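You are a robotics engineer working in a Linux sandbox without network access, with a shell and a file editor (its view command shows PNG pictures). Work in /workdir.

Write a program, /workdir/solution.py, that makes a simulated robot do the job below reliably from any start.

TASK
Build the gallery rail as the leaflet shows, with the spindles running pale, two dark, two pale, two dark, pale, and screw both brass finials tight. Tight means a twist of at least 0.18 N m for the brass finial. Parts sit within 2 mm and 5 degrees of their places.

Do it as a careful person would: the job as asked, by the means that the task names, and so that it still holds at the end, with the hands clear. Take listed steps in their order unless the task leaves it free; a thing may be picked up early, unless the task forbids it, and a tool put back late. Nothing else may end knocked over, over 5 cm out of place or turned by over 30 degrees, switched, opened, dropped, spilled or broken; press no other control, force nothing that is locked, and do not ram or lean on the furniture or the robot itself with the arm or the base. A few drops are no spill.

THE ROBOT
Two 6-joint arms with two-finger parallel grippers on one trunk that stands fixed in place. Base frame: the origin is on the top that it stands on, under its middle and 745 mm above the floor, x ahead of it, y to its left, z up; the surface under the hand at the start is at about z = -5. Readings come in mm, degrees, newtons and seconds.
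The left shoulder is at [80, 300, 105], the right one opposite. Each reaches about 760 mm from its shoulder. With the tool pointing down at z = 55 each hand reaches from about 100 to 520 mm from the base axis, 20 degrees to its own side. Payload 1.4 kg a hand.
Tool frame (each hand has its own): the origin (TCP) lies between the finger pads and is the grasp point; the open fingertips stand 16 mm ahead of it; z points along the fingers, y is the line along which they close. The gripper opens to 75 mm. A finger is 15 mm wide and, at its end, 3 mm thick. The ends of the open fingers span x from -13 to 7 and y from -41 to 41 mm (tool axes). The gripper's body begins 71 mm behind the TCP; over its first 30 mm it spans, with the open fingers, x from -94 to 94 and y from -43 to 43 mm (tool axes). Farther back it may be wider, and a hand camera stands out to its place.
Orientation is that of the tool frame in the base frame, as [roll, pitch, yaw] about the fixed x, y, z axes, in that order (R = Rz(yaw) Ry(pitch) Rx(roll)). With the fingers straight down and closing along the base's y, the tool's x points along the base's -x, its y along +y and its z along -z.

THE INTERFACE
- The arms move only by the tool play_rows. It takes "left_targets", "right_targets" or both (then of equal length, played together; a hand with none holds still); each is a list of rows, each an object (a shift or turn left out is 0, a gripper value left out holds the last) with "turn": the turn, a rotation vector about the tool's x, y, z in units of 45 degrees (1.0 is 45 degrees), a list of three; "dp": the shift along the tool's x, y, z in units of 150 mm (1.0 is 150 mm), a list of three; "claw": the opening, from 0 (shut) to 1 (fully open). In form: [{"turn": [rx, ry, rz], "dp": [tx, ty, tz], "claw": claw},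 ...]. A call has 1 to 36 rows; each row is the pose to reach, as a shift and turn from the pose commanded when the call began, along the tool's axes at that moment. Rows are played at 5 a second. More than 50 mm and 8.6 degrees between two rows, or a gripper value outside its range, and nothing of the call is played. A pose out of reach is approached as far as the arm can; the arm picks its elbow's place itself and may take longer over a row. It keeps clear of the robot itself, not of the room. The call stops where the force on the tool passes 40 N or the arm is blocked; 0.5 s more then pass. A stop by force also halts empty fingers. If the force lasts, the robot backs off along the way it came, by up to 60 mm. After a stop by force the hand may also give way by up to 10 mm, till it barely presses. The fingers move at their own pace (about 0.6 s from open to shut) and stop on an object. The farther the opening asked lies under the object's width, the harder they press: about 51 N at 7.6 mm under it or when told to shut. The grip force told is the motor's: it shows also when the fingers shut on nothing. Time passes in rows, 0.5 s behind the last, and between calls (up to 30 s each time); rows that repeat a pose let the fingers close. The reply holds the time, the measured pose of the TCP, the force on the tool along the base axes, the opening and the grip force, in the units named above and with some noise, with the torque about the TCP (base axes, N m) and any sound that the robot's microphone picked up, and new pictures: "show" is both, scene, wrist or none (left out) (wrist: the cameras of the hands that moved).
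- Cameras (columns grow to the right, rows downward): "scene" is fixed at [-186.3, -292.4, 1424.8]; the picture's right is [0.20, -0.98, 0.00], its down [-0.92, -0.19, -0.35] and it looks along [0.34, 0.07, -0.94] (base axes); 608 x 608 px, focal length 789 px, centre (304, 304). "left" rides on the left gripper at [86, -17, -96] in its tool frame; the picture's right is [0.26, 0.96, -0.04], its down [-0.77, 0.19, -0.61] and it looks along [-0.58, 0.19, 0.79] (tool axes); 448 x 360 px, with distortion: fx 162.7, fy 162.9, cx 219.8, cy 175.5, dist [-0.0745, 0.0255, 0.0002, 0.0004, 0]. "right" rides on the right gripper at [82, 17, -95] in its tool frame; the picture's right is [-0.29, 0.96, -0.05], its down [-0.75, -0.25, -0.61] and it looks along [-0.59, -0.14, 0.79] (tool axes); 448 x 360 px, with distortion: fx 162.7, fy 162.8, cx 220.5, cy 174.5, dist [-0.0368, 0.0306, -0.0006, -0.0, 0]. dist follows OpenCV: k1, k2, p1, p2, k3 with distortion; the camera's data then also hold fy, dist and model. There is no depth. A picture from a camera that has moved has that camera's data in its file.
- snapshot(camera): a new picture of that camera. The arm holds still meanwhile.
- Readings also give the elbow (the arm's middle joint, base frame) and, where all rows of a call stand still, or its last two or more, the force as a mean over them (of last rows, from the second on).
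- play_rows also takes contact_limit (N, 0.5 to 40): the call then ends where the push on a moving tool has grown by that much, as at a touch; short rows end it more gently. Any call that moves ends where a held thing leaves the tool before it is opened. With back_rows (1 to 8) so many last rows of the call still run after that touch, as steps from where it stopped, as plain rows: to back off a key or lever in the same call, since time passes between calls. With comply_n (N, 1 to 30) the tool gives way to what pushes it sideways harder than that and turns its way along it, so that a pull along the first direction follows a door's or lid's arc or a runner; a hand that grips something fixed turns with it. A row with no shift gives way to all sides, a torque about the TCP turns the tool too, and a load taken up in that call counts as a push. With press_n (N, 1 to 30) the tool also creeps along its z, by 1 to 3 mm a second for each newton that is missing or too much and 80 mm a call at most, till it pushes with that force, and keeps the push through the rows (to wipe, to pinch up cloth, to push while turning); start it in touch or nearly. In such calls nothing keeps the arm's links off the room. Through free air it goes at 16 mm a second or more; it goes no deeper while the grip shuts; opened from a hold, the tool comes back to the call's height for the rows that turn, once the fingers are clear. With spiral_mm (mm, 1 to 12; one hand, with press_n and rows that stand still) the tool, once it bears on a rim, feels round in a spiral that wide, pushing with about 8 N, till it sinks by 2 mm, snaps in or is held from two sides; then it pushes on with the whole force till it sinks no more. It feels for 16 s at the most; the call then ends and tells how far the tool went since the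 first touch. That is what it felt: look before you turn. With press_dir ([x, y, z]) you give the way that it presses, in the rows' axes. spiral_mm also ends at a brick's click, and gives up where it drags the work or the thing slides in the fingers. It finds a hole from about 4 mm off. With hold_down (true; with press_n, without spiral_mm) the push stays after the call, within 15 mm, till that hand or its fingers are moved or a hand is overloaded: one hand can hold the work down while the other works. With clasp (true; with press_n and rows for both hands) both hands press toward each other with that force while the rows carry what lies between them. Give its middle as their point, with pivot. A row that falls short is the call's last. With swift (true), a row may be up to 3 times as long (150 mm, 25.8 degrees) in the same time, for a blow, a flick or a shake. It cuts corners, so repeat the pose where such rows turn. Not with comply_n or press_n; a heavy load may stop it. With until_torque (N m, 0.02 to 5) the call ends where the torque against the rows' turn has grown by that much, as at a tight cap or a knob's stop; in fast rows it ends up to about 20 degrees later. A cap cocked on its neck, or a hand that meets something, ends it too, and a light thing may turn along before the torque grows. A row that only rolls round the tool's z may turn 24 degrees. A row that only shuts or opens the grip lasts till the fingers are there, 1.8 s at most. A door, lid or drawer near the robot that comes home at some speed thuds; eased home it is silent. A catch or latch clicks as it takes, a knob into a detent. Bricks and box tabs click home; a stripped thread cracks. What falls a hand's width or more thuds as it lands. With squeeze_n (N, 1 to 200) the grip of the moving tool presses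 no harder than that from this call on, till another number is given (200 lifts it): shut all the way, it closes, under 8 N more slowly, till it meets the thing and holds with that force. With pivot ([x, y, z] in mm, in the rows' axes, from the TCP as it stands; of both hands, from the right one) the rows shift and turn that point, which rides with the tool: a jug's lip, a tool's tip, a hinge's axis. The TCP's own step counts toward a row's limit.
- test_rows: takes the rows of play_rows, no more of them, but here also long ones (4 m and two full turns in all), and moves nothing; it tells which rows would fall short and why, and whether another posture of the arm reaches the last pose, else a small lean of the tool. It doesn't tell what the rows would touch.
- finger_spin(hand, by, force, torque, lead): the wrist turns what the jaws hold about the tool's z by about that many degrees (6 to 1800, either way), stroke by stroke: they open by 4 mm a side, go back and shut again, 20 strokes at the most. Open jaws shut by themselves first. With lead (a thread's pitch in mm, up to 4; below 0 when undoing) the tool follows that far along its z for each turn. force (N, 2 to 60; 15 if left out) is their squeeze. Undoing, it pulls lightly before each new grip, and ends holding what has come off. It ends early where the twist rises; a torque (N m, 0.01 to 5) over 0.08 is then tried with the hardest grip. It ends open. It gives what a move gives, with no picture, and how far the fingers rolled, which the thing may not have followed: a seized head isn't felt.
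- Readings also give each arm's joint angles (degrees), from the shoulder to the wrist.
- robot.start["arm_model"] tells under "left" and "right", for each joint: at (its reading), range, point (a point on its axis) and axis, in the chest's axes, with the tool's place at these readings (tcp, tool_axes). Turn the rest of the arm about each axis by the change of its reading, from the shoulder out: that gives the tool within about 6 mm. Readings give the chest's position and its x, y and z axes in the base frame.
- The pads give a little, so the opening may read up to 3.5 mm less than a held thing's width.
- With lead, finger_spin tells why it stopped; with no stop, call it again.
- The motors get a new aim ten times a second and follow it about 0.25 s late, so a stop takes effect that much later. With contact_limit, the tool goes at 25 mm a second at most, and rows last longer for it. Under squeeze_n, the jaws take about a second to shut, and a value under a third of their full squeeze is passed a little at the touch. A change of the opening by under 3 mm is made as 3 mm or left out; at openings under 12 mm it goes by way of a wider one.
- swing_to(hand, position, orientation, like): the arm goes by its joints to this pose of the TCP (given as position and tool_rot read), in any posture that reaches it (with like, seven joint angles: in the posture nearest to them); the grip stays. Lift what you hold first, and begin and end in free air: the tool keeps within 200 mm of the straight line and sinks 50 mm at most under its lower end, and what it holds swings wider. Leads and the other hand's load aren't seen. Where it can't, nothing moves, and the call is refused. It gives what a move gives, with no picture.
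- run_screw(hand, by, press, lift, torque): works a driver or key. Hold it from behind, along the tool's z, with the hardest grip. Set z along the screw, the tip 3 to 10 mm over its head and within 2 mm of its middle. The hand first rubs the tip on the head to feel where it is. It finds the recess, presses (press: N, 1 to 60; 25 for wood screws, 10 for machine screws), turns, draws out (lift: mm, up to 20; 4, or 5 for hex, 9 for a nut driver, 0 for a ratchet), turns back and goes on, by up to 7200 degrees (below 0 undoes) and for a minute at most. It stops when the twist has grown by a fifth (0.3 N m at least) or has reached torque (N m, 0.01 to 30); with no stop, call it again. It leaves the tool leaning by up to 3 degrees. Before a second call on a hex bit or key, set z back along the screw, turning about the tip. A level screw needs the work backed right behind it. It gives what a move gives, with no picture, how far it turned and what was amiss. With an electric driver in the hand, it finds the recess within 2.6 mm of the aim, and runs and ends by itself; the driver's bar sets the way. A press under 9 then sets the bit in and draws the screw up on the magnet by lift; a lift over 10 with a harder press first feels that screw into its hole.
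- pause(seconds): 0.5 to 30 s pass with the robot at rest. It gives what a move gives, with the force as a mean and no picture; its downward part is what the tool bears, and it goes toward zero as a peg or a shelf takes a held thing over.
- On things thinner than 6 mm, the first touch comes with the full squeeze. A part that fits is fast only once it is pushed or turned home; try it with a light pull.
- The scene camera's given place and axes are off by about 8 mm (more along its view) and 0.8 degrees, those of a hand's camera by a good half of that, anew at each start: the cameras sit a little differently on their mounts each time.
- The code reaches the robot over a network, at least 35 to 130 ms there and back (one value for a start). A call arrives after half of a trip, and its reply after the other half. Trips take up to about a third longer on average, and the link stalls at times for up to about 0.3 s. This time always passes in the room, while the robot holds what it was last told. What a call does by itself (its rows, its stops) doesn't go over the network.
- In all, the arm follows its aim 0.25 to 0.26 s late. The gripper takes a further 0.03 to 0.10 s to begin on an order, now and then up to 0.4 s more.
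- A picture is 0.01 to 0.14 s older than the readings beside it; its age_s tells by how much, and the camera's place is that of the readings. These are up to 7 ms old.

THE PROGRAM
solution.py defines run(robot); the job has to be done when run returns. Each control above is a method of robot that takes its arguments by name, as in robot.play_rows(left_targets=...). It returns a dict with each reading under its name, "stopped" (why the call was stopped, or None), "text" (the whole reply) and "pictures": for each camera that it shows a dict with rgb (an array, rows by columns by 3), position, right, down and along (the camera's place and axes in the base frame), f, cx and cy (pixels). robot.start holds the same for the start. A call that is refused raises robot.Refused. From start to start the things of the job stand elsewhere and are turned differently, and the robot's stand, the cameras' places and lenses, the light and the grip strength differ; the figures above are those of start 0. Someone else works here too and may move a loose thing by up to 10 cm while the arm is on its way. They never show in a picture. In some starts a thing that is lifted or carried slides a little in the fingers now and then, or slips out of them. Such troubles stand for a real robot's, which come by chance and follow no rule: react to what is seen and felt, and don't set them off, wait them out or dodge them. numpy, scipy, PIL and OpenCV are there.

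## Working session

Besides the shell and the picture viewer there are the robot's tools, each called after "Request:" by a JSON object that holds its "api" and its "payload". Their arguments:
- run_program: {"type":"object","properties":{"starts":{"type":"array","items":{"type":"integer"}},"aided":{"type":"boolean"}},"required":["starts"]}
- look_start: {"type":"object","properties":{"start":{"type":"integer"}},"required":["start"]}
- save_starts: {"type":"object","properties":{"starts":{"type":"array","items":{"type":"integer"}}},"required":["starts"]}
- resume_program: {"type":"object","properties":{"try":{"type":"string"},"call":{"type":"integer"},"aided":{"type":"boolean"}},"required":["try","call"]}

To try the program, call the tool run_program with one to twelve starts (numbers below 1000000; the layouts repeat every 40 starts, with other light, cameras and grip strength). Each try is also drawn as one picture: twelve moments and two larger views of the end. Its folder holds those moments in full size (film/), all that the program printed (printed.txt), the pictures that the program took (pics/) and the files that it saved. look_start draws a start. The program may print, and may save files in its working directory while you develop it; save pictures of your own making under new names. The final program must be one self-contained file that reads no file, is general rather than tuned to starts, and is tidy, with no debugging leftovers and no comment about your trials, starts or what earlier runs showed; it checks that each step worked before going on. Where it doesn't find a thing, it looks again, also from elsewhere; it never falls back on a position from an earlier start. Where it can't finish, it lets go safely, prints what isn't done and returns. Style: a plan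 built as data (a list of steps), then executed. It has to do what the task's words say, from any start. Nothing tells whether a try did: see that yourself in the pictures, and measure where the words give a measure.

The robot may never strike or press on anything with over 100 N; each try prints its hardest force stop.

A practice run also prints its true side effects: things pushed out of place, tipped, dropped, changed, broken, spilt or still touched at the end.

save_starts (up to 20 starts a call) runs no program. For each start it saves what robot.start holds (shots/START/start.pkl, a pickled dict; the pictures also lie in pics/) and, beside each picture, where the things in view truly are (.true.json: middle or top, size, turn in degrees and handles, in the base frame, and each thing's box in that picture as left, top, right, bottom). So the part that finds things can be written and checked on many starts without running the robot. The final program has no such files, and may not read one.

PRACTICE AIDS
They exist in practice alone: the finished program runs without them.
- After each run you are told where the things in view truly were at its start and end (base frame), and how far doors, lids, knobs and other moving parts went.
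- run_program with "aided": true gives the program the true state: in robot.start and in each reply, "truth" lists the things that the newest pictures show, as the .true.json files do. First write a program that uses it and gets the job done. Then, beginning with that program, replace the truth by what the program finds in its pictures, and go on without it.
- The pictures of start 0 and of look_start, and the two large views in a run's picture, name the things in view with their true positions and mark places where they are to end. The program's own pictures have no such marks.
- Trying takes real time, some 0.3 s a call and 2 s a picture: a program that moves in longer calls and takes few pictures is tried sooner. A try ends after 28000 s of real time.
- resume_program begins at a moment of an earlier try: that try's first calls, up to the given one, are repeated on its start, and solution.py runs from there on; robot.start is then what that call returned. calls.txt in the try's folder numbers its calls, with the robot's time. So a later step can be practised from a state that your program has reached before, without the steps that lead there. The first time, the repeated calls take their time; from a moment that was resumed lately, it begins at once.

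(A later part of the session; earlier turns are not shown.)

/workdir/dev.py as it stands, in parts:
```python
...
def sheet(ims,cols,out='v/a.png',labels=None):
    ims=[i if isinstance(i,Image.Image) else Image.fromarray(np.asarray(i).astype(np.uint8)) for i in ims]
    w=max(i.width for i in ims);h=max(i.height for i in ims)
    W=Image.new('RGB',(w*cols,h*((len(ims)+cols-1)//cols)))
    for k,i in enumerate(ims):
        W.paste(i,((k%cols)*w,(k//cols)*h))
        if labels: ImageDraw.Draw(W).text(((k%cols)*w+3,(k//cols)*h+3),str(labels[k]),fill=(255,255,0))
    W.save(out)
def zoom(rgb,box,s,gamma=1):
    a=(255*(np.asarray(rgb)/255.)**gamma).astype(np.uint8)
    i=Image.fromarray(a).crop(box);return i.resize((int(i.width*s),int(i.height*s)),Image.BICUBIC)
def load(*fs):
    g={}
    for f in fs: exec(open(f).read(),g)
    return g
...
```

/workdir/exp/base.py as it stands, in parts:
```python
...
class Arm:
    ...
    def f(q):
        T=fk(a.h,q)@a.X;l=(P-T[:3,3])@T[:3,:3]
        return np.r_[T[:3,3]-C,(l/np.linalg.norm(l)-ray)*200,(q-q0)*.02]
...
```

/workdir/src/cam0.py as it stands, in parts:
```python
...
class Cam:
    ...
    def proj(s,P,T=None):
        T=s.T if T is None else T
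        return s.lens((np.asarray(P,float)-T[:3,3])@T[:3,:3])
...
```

View /workdir/v/a.png

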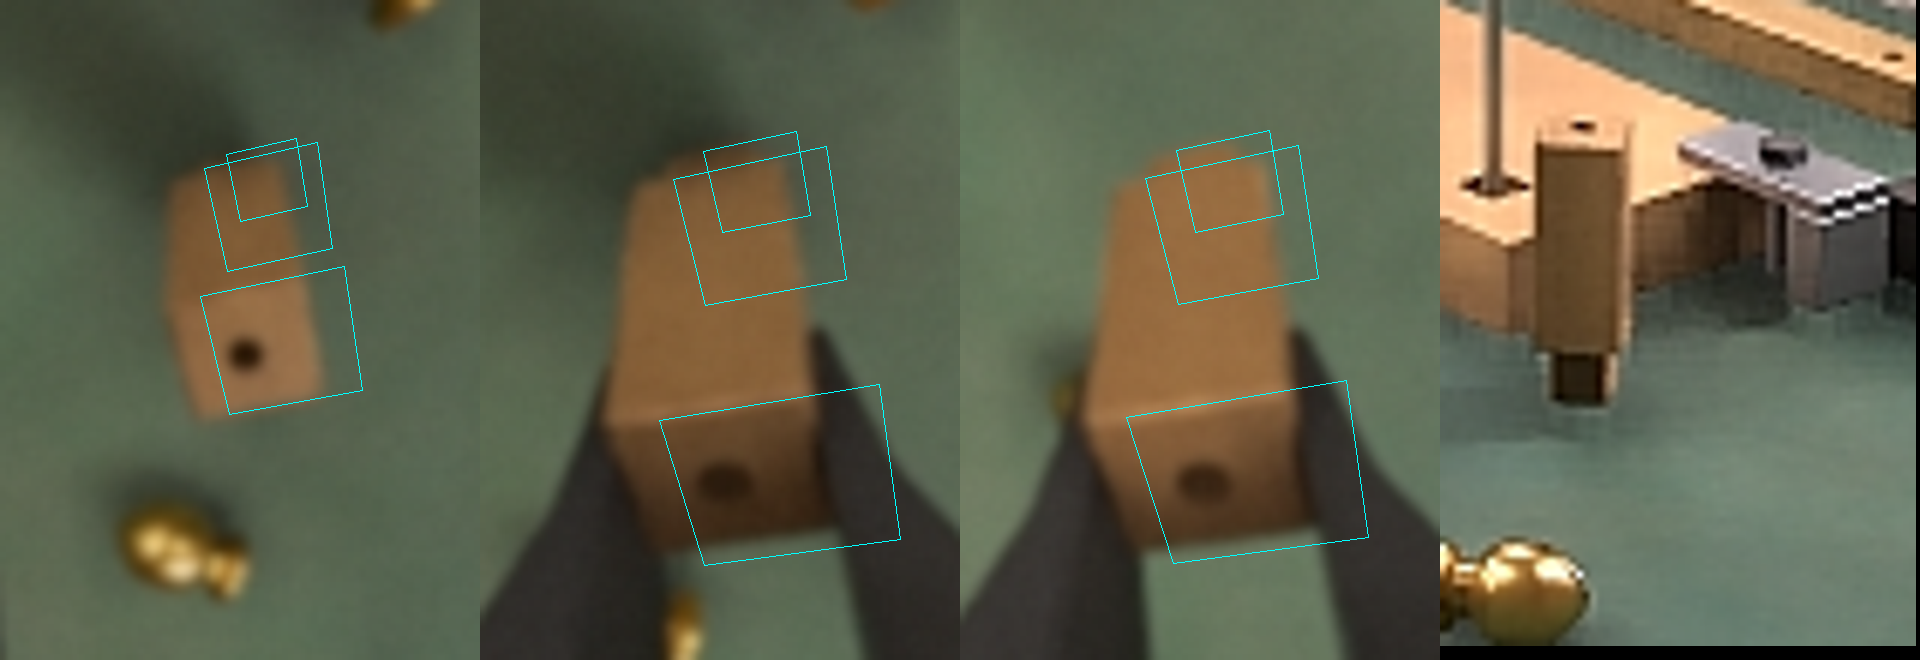

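```bash
cd /workdir; cat > src/a_head.py <<'E'
"""Builds the gallery rail with two arms.

The clamped board is the reference for everything: each hand picture that shows it refines a
model of the arms' errors, and every part is found by fitting its known shape to pictures, both
where it lies and while it is held.  Lengths are in mm, angles in degrees, poses are 4 x 4.
"""
import itertools
from dataclasses import dataclass, field

import cv2
import numpy as np
from scipy import ndimage
from scipy.spatial.transform import Rotation

E
cat > src/b_geometry.py <<'E'

# ----------------------------------------------------------------------------- geometry

X, Y, UP = np.eye(3)


def norm(v):
    return np.linalg.norm(v, axis=-1)


def unit(v):
    v = np.asarray(v, float)
    return v / np.maximum(norm(v), 1e-12)[..., None]


def rotation(vector):
    """Rotation matrices from rotation vectors in degrees."""
    vector = np.radians(np.asarray(vector, float))
    return Rotation.from_rotvec(vector.reshape(-1, 3)).as_matrix().reshape(vector.shape + (3,))


def rotation_vector(matrix):
    matrix = np.asarray(matrix)[..., :3, :3]
    vector = Rotation.from_matrix(matrix.reshape(-1, 3, 3)).as_rotvec(degrees=True)
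    return vector.reshape(matrix.shape[:-1])


def pose(axes=np.eye(3), origin=(0, 0, 0)):
    axes, origin = np.asarray(axes, float), np.asarray(origin, float)
    result = np.zeros(np.broadcast_shapes(axes.shape[:-2], origin.shape[:-1]) + (4, 4))
    result[..., :3, :3], result[..., :3, 3], result[..., 3, 3] = axes, origin, 1
    return result


def shift(vector):
    return pose(origin=vector)


def turn(axis, angle):
    return pose(rotation(np.asarray(angle, float)[..., None] * axis))


def inverse(frame):
    axes = np.swapaxes(frame[..., :3, :3], -1, -2)
    return pose(axes, -(axes @ frame[..., :3, 3:])[..., 0])


def place(frame, points):
    """Points (n x 3) of a frame, or of each of several, in the outer frame."""
    return np.asarray(points, float) @ np.swapaxes(frame[..., :3, :3], -1, -2) + frame[..., None, :3, 3]


def origin(frame):
    return frame[..., :3, 3]


def nudged(frame, step):
    """The frame after a small turn and shift (six numbers) along its own axes."""
    return frame @ pose(rotation(step[..., :3]), step[..., 3:])


def difference(start, end):
    """The step that nudges one frame into another."""
    between = inverse(start) @ end
    return np.concatenate([rotation_vector(between), origin(between)], -1)


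def step_map(frame):
    """Maps a small step along a frame's own axes to the same step along the outer axes."""
    axes = frame[:3, :3]
    lever = np.radians(np.cross(origin(frame), axes.T).T)
    return np.block([[axes, np.zeros((3, 3))], [lever, axes]])


def blend(start, end, fractions):
    """Poses on the straight way between two poses."""
    fractions = np.asarray(fractions, float)[:, None]
    step = difference(start, end)
    return nudged(start, fractions * step)


def heading(frame):
    return np.degrees(np.arctan2(frame[1, 0], frame[0, 0]))


def angle_between(a, b):
    return np.degrees(np.arccos(np.clip((unit(a) * unit(b)).sum(-1), -1, 1)))


def grid(*axes):
    return np.array(list(itertools.product(*axes)), float)


@dataclass
class Box:
    frame: np.ndarray
    half: np.ndarray

    def moved(self, frame):
        return Box(frame @ self.frame, self.half)

    def corners(self):
        return place(self.frame, grid((-1, 1), (-1, 1), (-1, 1)) * self.half)

    def distance(self, points):
        beyond = np.abs((points - origin(self.frame)) @ self.frame[:3, :3]) - self.half
        return norm(np.maximum(beyond, 0)) + np.minimum(beyond.max(-1), 0)

    def entry(self, eye, rays, margin=0.0):
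        """How far along each ray from the eye the box begins; infinite where it is missed."""
        eye = (eye - origin(self.frame)) @ self.frame[:3, :3]
        rays = rays @ self.frame[:3, :3] + 1e-9
        middle, spread = -eye / rays, (self.half + margin) / np.abs(rays)
        first, last = (middle - spread).max(-1), (middle + spread).min(-1)
        return np.where((first < last) & (last > 0), first, np.inf)


def box(low, high):
    low, high = np.array(low, float), np.array(high, float)
    return Box(shift((low + high) / 2), (high - low) / 2)


def ball_row(start, end, radius, count):
    """Balls (x, y, z, radius) in a row."""
    return np.column_stack([np.linspace(start, end, count), np.full(count, radius)])


def move_balls(frame, balls):
    centres = place(frame, balls[:, :3])
    return np.concatenate([centres, np.broadcast_to(balls[:, 3:], centres.shape[:-1] + (1,))], -1)

E
cat > src/c_kinematics.py <<'E'

# ----------------------------------------------------------------------------- the robot's shape

SIDES = {"left": 1, "right": -1}
JOINT_LOW = np.array([-148.0, -88, 2, -88, 2, -118])
JOINT_HIGH = np.array([173.0, 118, 175, 88, 178, 118])
SHOULDER_OUT, UPPER_ARM, WRIST = 20.0, 264.0, 74.05
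FOREARM = np.array([-60.0, 0, 245])
HAND = np.array([44.0, 0, 166.3])
FULL_OPENING = 75.0
TOOL_DOWN = pose(np.diag([-1.0, 1, -1]))


def shoulder(side):
    return np.array([60.0, 300 * side, 105])


def joint_axes(side):
    return np.array([-side * UP, Y, Y, Y, -side * X, -side * UP])


def link_frames(side, joints):
    """The frames of the six links, the last with its origin at the TCP."""
    angles = np.asarray(joints, float) - [0, 0, 0, 0, 90, 0]
    offsets = np.array([shoulder(side), SHOULDER_OUT * X, UPPER_ARM * UP, FOREARM, WRIST * UP, 0 * X])
    steps = pose(rotation(angles[..., None] * joint_axes(side)), offsets)
    frames = list(itertools.accumulate(np.moveaxis(steps, -3, 0), np.matmul))
    return frames[:5] + [frames[5] @ shift(HAND)]


def tool_pose(side, joints):
    return link_frames(side, joints)[5]


def joint_motions(side, joints):
    """The step along the base axes that one degree of each joint makes (6 x 6)."""
    frames = link_frames(side, joints)
    frames[5] = frames[5] @ shift(-HAND)
    axes = np.array([frame[:3, :3] @ axis for frame, axis in zip(frames, joint_axes(side))])
    return np.vstack([axes.T, np.radians(np.cross([origin(frame) for frame in frames], axes)).T])


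def joints_for(side, tool):
    """Joint angles for tool poses, whatever the joints' ranges; NaN beyond the arm's length."""
    wrist = origin(tool @ shift(-HAND)) - shoulder(side)
    swing = np.degrees(np.arctan2(wrist[..., 1], wrist[..., 0]))
    axes = turn(UP, -swing) @ tool
    yaw = np.degrees(np.arcsin(np.clip(-axes[..., 1, 2], -1, 1)))
    pitch = np.arctan2(axes[..., 0, 2], axes[..., 2, 2]) % (2 * np.pi)
    rest = turn(X, -yaw) @ turn(Y, -np.degrees(pitch)) @ axes
    roll = np.degrees(np.arctan2(rest[..., 1, 0], rest[..., 0, 0]))
    out = norm(wrist[..., :2]) - SHOULDER_OUT - WRIST * np.sin(pitch)
    up = wrist[..., 2] - WRIST * np.cos(pitch)
    length, crank = norm(FOREARM), np.arctan2(-FOREARM[0], FOREARM[2])
    cosine = (out ** 2 + up ** 2 - UPPER_ARM ** 2 - length ** 2) / (2 * UPPER_ARM * length)
    bend = np.where(np.abs(cosine) <= 1, np.arccos(np.clip(cosine, -1, 1)), np.nan)
    lean = np.arctan2(out, up) - np.arctan2(length * np.sin(bend), UPPER_ARM + length * np.cos(bend))
    pitches = np.degrees([lean, bend + crank, pitch - lean - bend - crank])
    return np.stack([-side * swing, *pitches, 90 - side * yaw, -side * roll], -1)


def gravity_torques(side, joints):
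    """Roughly what the arm's weight asks of the shoulder, the elbow and the wrist, in N m."""
    frames = link_frames(side, joints)
    masses = ((1, 1.5, (0, 0, 132)), (2, 1.0, (-50, 0, 120)), (3, 0.6, (-20, 0, 40)), (5, 0.9, (-44, 0, -110)))
    torques = np.zeros(np.shape(joints)[:-1] + (3,))
    for link, mass, centre in masses:
        for joint in range(1, min(link, 3) + 1):
            lever = origin(frames[link] @ shift(centre)) - origin(frames[joint])
            torques[..., joint - 1] += 9.81e-3 * mass * (lever * frames[0][..., :3, 0]).sum(-1)
    return torques


# A finger by its cross sections along the tool's z: z, the x of its back edge, its thickness.
FINGER_FRONT = 7.0
FINGER_SECTIONS = ((16, -3, 3), (8, -10, 4), (1, -16, 5), (-7, -25, 7), (-16, -34, 9), (-26, -46, 13),
                   (-38, -68, 17), (-48, -94, 21), (-70, -94, 22))
PALM = box((-94, -45, -200), (9, 45, -69))


def finger_balls():
    rows = []
    for z, back, thickness in FINGER_SECTIONS[:-2] + ((-57, -94, 22),):
        radius = max(thickness / 2, 2.0)
        y, z = thickness / 2, min(z, 16 - radius)
        count = min(int((FINGER_FRONT - back) / radius / 1.8) + 1, 5)
        rows.append(ball_row((back + radius, y, z), (FINGER_FRONT - radius, y, z), radius, count))
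    return np.vstack(rows)


FINGER_BALLS = finger_balls()
PALM_BALLS = np.vstack([ball_row((-83, y, -80), (-4, y, -80), 15, 4) for y in (-32, 0, 32)]
                       + [ball_row((-44, 0, -108), (-44, 0, -166), 36, 3), [(-83, 0, -98, 18)]])
LINK_BALLS = (np.vstack([ball_row((0, 0, -80), (0, 0, -40), 42, 2), [(15, 0, 0, 50)]]),
              np.vstack([ball_row((0, 0, 55), (0, 0, 215), 40, 5), [(0, 0, UPPER_ARM, 55)]]),
              np.vstack([ball_row((-60, 0, 70), (-60, 0, 200), 40, 4), [(-45, 0, 20, 55)]]),
              np.array([(0, 0, 0, 47), (-45, 0, 25, 38), (-52, 0, WRIST, 40)]))
TRUNK_BALLS = np.vstack([[(0, 0, 10, 58), (0, 0, 60, 42)], ball_row((-15, 0, 100), (-150, 0, 620), 30, 14),
                         ball_row((-150, 0, 650), (-150, 0, 800), 30, 4), ball_row((-110, -35, 840), (-110, 35, 840), 70, 2)])
FOOT_PLATES = [box((24, 300 * side - 100, -12), (96, 300 * side + 100, 12)) for side in SIDES.values()]


def hand_balls(side, opening):
    """Balls that cover the fingers, the palm and the camera, in the tool frame."""
    finger = FINGER_BALLS + (0, opening / 2, 0, 0)
    camera = [ball_row((5, -3 * side, -120), (65, -14 * side, -113), 10, 4), [(92, -18 * side, -108, 20)]]
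    return np.vstack([finger, finger * (1, -1, 1, 1), PALM_BALLS] + camera)


def hand_outlines(opening):
    """Corner points of convex pieces that make up the fingers and the palm, in the tool frame."""
    sections = [grid((back, FINGER_FRONT), (opening / 2, opening / 2 + thickness), (z,))
                for z, back, thickness in FINGER_SECTIONS]
    pieces = [np.vstack(pair) for pair in zip(sections, sections[1:])]
    return pieces + [piece * (1, -1, 1) for piece in pieces] + [PALM.corners()]


def arm_balls(side, joints, carried):
    """Balls that cover the links, followed by those given in the tool frame."""
    frames = link_frames(side, joints)
    parts = [move_balls(frame, balls) for frame, balls in zip(frames, LINK_BALLS)]
    return np.concatenate(parts + [move_balls(frames[5], carried)], -2)

E
cat > t.py <<'E'
from dev import *
import cv2
o=load('src/kin0.py','src/cam0.py','exp/base.py');Cam=o['Cam']
globals().update(load('src/a_head.py','src/b_geometry.py','src/c_kinematics.py'))
q=np.array([[10,20,90,60,80,30],[-40,-10,120,20,120,-100.]])
for h,s in SIDES.items(): print(abs(tool_pose(s,q)[1]-o['fk'](h,q[1])).max(),abs(joints_for(s,tool_pose(s,q))-q).max(),gravity_torques(s,q))
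J=joint_motions(1,q[0]);print(abs(step_map(tool_pose(1,q[0]))@difference(tool_pose(1,q[0]),tool_pose(1,q[0]+.01))-J@np.full(6,.01)).max())
ims=[]
for st,bx in((4,(0,40,480,460)),(7,(0,30,480,450)),(12,(130,40,608,460))):
    S=pickle.load(open(f'shots/{st}/start.pkl','rb'));c=Cam(S['pictures']['scene']);im=zoom(c.rgb,bx,1.3);d=ImageDraw.Draw(im)
    B=np.vstack([arm_balls(s,np.delete(S[h+'_joint angles'],2),hand_balls(s,75)) for h,s in SIDES.items()]+[TRUNK_BALLS])
    uv=(c.proj(B[:,:3])+.5-bx[:2])*1.3;r=B[:,3]*c.f[0]/((B[:,:3]-c.T[:3,3])@c.T[:3,2])*1.3
    for (u,v),a in zip(uv,r):
        if a>5: d.ellipse([u-a,v-a,u+a,v+a],outline=(255,0,0))
    for b in FOOT_PLATES:
        for u,v in (c.proj(b.corners())+.5-bx[:2])*1.3: d.ellipse([u-2,v-2,u+2,v+2],fill=(0,255,255))
    ims.append(im)
L={e['tag']:e for e in pickle.load(open('runs/006_start9/log.pkl','rb'))}
for t in('own1','own0.35','sp0'):
    e=L[t];h=e['cam'];c=Cam(e['pic'],e['X'][h]);bx=(70,140,370,360);im=zoom(c.rgb,bx,2.08,.7);d=ImageDraw.Draw(im)
    for p in hand_outlines(e['w'][h]):
        d.polygon([tuple(x) for x in cv2.convexHull(((c.proj(p)+.5-bx[:2])*2.08).astype(np.float32))[:,0]],outline=(255,0,0))
    ims.append(im)
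sheet(ims,3)
E
python3 t.py
```

```text
0.003439706812514487 2.842170943040401e-14 [[8.2  5.32 0.36]
 [4.59 6.05 1.09]]
0.003439706812514487 2.842170943040401e-14 [[8.2  5.32 0.36]
 [4.59 6.05 1.09]]
4.263545115682464e-05
```

View /workdir/v/a.png

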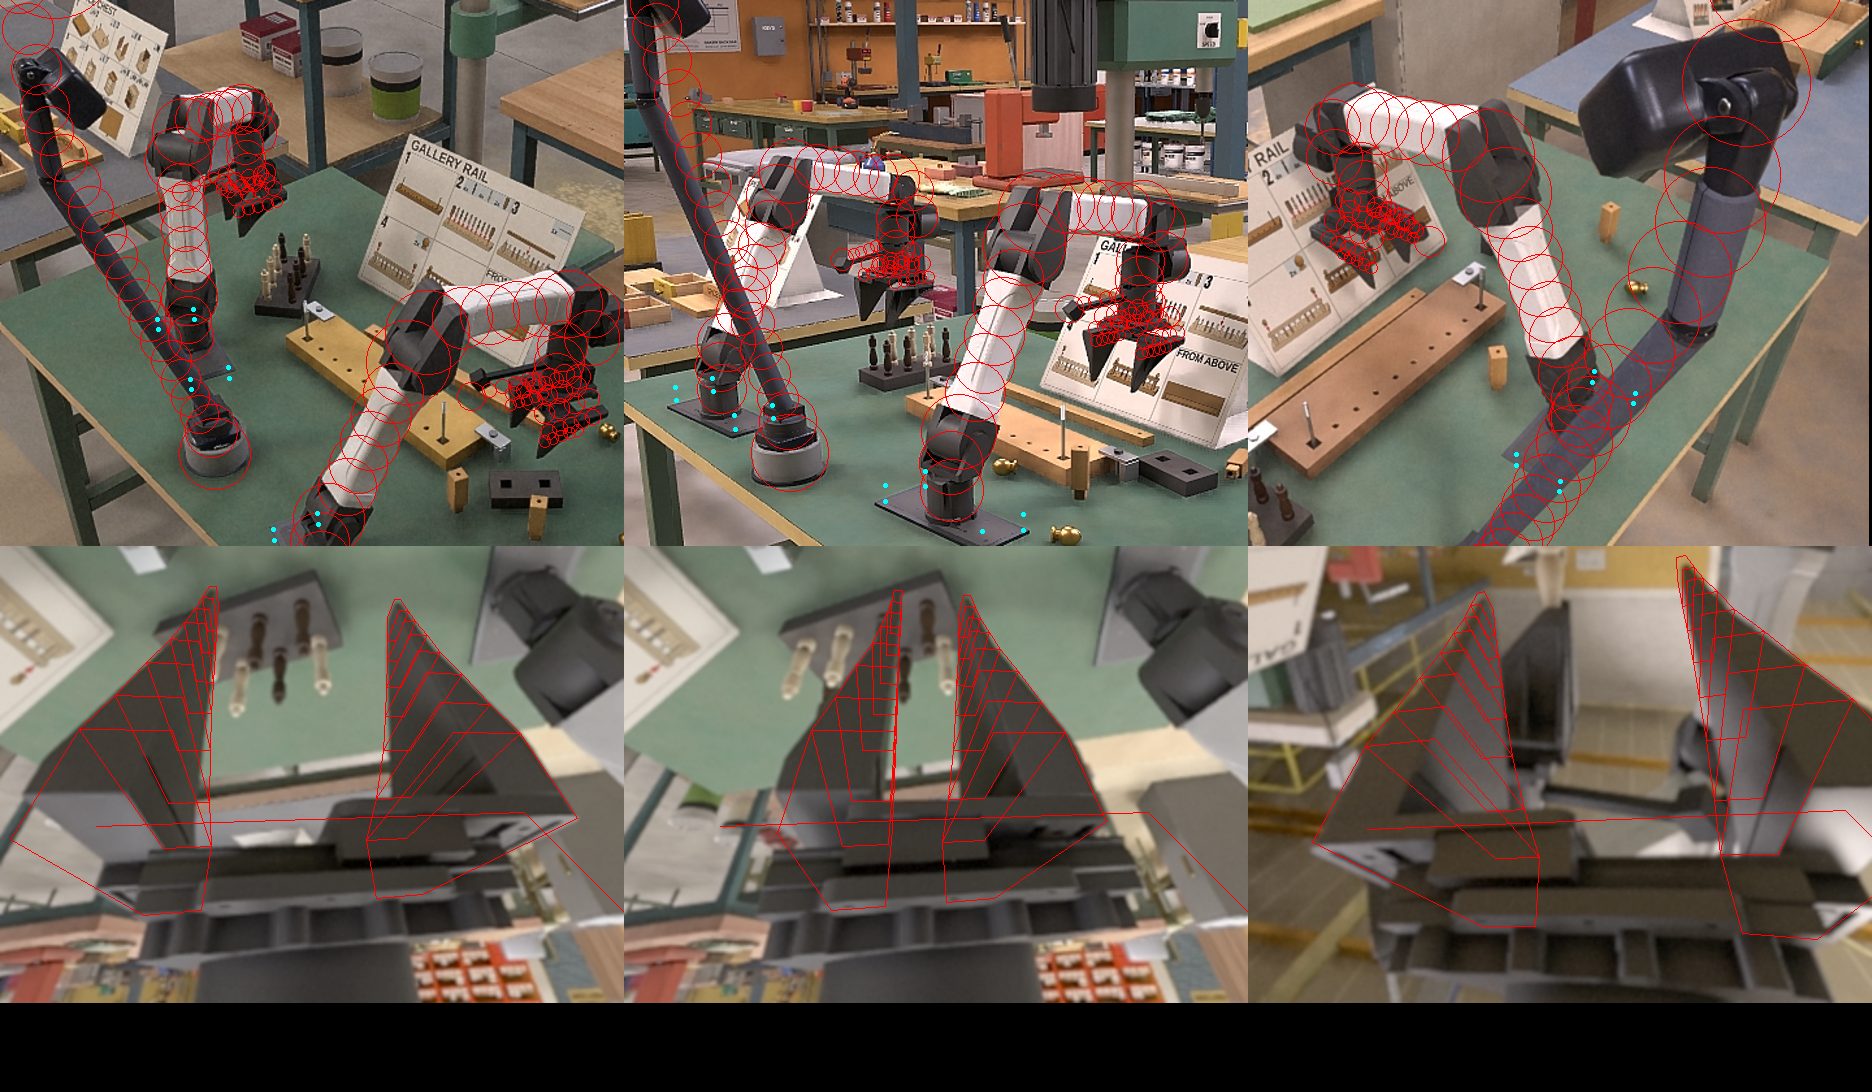

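```bash
cd /workdir && ls -la . src exp runs v | head -120 && cat dev.py && cat src/a_head.py src/b_geometry.py
```

```text
.:
total 49848
drwxr-xr-x  9 agent agent     4096 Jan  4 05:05 .
drwxr-xr-x 22 root  root      4096 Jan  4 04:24 ..
-rw-r--r--  1 agent agent 27268204 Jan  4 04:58 cal1.pkl
-rw-r--r--  1 agent agent     2255 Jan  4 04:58 cal1.py
-rw-r--r--  1 agent agent 23698004 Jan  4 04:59 cal2.pkl
-rw-r--r--  1 agent agent     1237 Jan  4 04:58 cal2.py
-rw-r--r--  1 agent agent     2307 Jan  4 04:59 cal3.py
-rw-r--r--  1 agent agent     1731 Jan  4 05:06 dev.py
drwxr-xr-x  2 agent agent     4096 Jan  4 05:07 exp
-rw-r--r--  1 agent agent      755 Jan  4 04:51 lst.py
drwxr-xr-x  2 agent agent     4096 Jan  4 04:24 pics
drwxr-xr-x  7 agent agent     4096 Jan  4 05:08 runs
drwxr-xr-x 42 agent agent     4096 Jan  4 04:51 shots
-rw-r--r--  1 agent agent     8664 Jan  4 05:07 solution.py
drwxr-xr-x  2 agent agent     4096 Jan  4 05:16 src
drwxr-xr-x  3 agent agent     4096 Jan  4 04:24 start0
-rw-r--r--  1 agent agent     1597 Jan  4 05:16 t.py
drwxr-xr-x  2 agent agent     4096 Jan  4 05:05 v

exp:
total 24
drwxr-xr-x 2 agent agent 4096 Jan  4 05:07 .
drwxr-xr-x 9 agent agent 4096 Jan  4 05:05 ..
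-rw-r--r-- 1 agent agent 3166 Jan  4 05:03 base.py
-rw-r--r-- 1 agent agent 2511 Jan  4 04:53 e1.py
-rw-r--r-- 1 agent agent 1081 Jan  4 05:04 e2.py
-rw-r--r-- 1 agent agent 2160 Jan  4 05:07 e3.py

runs:
total 28
drwxr-xr-x 7 agent agent 4096 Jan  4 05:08 .
drwxr-xr-x 9 agent agent 4096 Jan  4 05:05 ..
drwxr-xr-x 3 agent agent 4096 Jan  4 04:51 003_start9
drwxr-xr-x 4 agent agent 4096 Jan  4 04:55 004_start9
drwxr-xr-x 4 agent agent 4096 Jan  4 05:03 005_start9
drwxr-xr-x 4 agent agent 4096 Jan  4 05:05 006_start9
drwxr-xr-x 4 agent agent 4096 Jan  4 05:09 007_start9

src:
total 36
drwxr-xr-x 2 agent agent 4096 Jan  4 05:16 .
drwxr-xr-x 9 agent agent 4096 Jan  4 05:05 ..
-rw-r--r-- 1 agent agent  489 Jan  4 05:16 a_head.py
-rw-r--r-- 1 agent agent 4059 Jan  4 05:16 b_geometry.py
-rw-r--r-- 1 agent agent 6045 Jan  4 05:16 c_kinematics.py
-rw-r--r-- 1 agent agent 1702 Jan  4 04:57 cam0.py
-rw-r--r-- 1 agent agent 1783 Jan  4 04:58 fit0.py
-rw-r--r-- 1 agent agent 1636 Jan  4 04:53 kin0.py

v:
total 16040
drwxr-xr-x 2 agent agent    4096 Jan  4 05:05 .
drwxr-xr-x 9 agent agent    4096 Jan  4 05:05 ..
-rw-r--r-- 1 agent agent 2342425 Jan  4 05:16 a.png
-rw-r--r-- 1 agent agent 2229533 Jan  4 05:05 b.png
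-rw-r--r-- 1 agent agent 4007047 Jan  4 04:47 m0.png
-rw-r--r-- 1 agent agent 3984279 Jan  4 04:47 m10.png
-rw-r--r-- 1 agent agent 3843149 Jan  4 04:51 m20.png
from PIL import Image,ImageDraw
import numpy as np,pickle
np.set_printoptions(suppress=True,linewidth=200,precision=2)
def sheet(ims,cols,out='v/a.png',labels=None):
    ims=[i if isinstance(i,Image.Image) else Image.fromarray(np.asarray(i).astype(np.uint8)) for i in ims]
    w=max(i.width for i in ims);h=max(i.height for i in ims)
    W=Image.new('RGB',(w*cols,h*((len(ims)+cols-1)//cols)))
    for k,i in enumerate(ims):
        W.paste(i,((k%cols)*w,(k//cols)*h))
        if labels: ImageDraw.Draw(W).text(((k%cols)*w+3,(k//cols)*h+3),str(labels[k]),fill=(255,255,0))
    W.save(out)
def zoom(rgb,box,s,gamma=1):
    a=(255*(np.asarray(rgb)/255.)**gamma).astype(np.uint8)
    i=Image.fromarray(a).crop(box);return i.resize((int(i.width*s),int(i.height*s)),Image.BICUBIC)
def load(*fs):
    g={}
    for f in fs: exec(open(f).read(),g)
    return g
def rect(c,F,ur,vr,s,step=20,gamma=.6):
    """picture on the plane z=0 of frame F; u to the right, v up"""
    u=np.arange(ur[0],ur[1],1/s);v=np.arange(vr[1],vr[0],-1/s);U,V=np.meshgrid(u,v)
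    P=np.stack([U,V,0*U],-1)@F[:3,:3].T+F[:3,3]
    import cv2
    m=c.proj(P).astype(np.float32)
    o=cv2.remap(c.rgb,m[...,0],m[...,1],cv2.INTER_CUBIC)
    im=Image.fromarray((255*(o/255.)**gamma).astype(np.uint8));d=ImageDraw.Draw(im)
    for a in range(int(np.ceil(ur[0]/step))*step,int(ur[1]),step):
        d.text(((a-ur[0])*s+2,0),str(a),fill=(255,255,0))
        for b in range(int(np.ceil(vr[0]/step))*step,int(vr[1]),step):
            x,y=(a-ur[0])*s,(vr[1]-b)*s;d.ellipse([x-1.2,y-1.2,x+1.2,y+1.2],fill=(255,0,0) if a and b else (0,255,255))
    for b in range(int(np.ceil(vr[0]/step))*step,int(vr[1]),step): d.text((0,(vr[1]-b)*s-5),str(b),fill=(255,255,0))
    return im
"""Builds the gallery rail with two arms.

The clamped board is the reference for everything: each hand picture that shows it refines a
model of the arms' errors, and every part is found by fitting its known shape to pictures, both
where it lies and while it is held.  Lengths are in mm, angles in degrees, poses are 4 x 4.
"""
import itertools
from dataclasses import dataclass, field

import cv2
import numpy as np
from scipy import ndimage
from scipy.spatial.transform import Rotation


# ----------------------------------------------------------------------------- geometry

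X, Y, UP = np.eye(3)


def norm(v):
    return np.linalg.norm(v, axis=-1)


def unit(v):
    v = np.asarray(v, float)
    return v / np.maximum(norm(v), 1e-12)[..., None]


def rotation(vector):
    """Rotation matrices from rotation vectors in degrees."""
    vector = np.radians(np.asarray(vector, float))
    return Rotation.from_rotvec(vector.reshape(-1, 3)).as_matrix().reshape(vector.shape + (3,))


def rotation_vector(matrix):
    matrix = np.asarray(matrix)[..., :3, :3]
    vector = Rotation.from_matrix(matrix.reshape(-1, 3, 3)).as_rotvec(degrees=True)
    return vector.reshape(matrix.shape[:-1])


def pose(axes=np.eye(3), origin=(0, 0, 0)):
    axes, origin = np.asarray(axes, float), np.asarray(origin, float)
    result = np.zeros(np.broadcast_shapes(axes.shape[:-2], origin.shape[:-1]) + (4, 4))
    result[..., :3, :3], result[..., :3, 3], result[..., 3, 3] = axes, origin, 1
    return result


def shift(vector):
    return pose(origin=vector)


def turn(axis, angle):
    return pose(rotation(np.asarray(angle, float)[..., None] * axis))


def inverse(frame):
    axes = np.swapaxes(frame[..., :3, :3], -1, -2)
    return pose(axes, -(axes @ frame[..., :3, 3:])[..., 0])


def place(frame, points):
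    """Points (n x 3) of a frame, or of each of several, in the outer frame."""
    return np.asarray(points, float) @ np.swapaxes(frame[..., :3, :3], -1, -2) + frame[..., None, :3, 3]


def origin(frame):
    return frame[..., :3, 3]


def nudged(frame, step):
    """The frame after a small turn and shift (six numbers) along its own axes."""
    return frame @ pose(rotation(step[..., :3]), step[..., 3:])


def difference(start, end):
    """The step that nudges one frame into another."""
    between = inverse(start) @ end
    return np.concatenate([rotation_vector(between), origin(between)], -1)


def step_map(frame):
    """Maps a small step along a frame's own axes to the same step along the outer axes."""
    axes = frame[:3, :3]
    lever = np.radians(np.cross(origin(frame), axes.T).T)
    return np.block([[axes, np.zeros((3, 3))], [lever, axes]])


def blend(start, end, fractions):
    """Poses on the straight way between two poses."""
    fractions = np.asarray(fractions, float)[:, None]
    step = difference(start, end)
    return nudged(start, fractions * step)


def heading(frame):
    return np.degrees(np.arctan2(frame[1, 0], frame[0, 0]))


def angle_between(a, b):
    return np.degrees(np.arccos(np.clip((unit(a) * unit(b)).sum(-1), -1, 1)))


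def grid(*axes):
    return np.array(list(itertools.product(*axes)), float)


@dataclass
class Box:
    frame: np.ndarray
    half: np.ndarray

    def moved(self, frame):
        return Box(frame @ self.frame, self.half)

    def corners(self):
        return place(self.frame, grid((-1, 1), (-1, 1), (-1, 1)) * self.half)

    def distance(self, points):
        beyond = np.abs((points - origin(self.frame)) @ self.frame[:3, :3]) - self.half
        return norm(np.maximum(beyond, 0)) + np.minimum(beyond.max(-1), 0)

    def entry(self, eye, rays, margin=0.0):
        """How far along each ray from the eye the box begins; infinite where it is missed."""
        eye = (eye - origin(self.frame)) @ self.frame[:3, :3]
        rays = rays @ self.frame[:3, :3] + 1e-9
        middle, spread = -eye / rays, (self.half + margin) / np.abs(rays)
        first, last = (middle - spread).max(-1), (middle + spread).min(-1)
        return np.where((first < last) & (last > 0), first, np.inf)


def box(low, high):
    low, high = np.array(low, float), np.array(high, float)
    return Box(shift((low + high) / 2), (high - low) / 2)


def ball_row(start, end, radius, count):
    """Balls (x, y, z, radius) in a row."""
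    return np.column_stack([np.linspace(start, end, count), np.full(count, radius)])


def move_balls(frame, balls):
    centres = place(frame, balls[:, :3])
    return np.concatenate([centres, np.broadcast_to(balls[:, 3:], centres.shape[:-1] + (1,))], -1)
```

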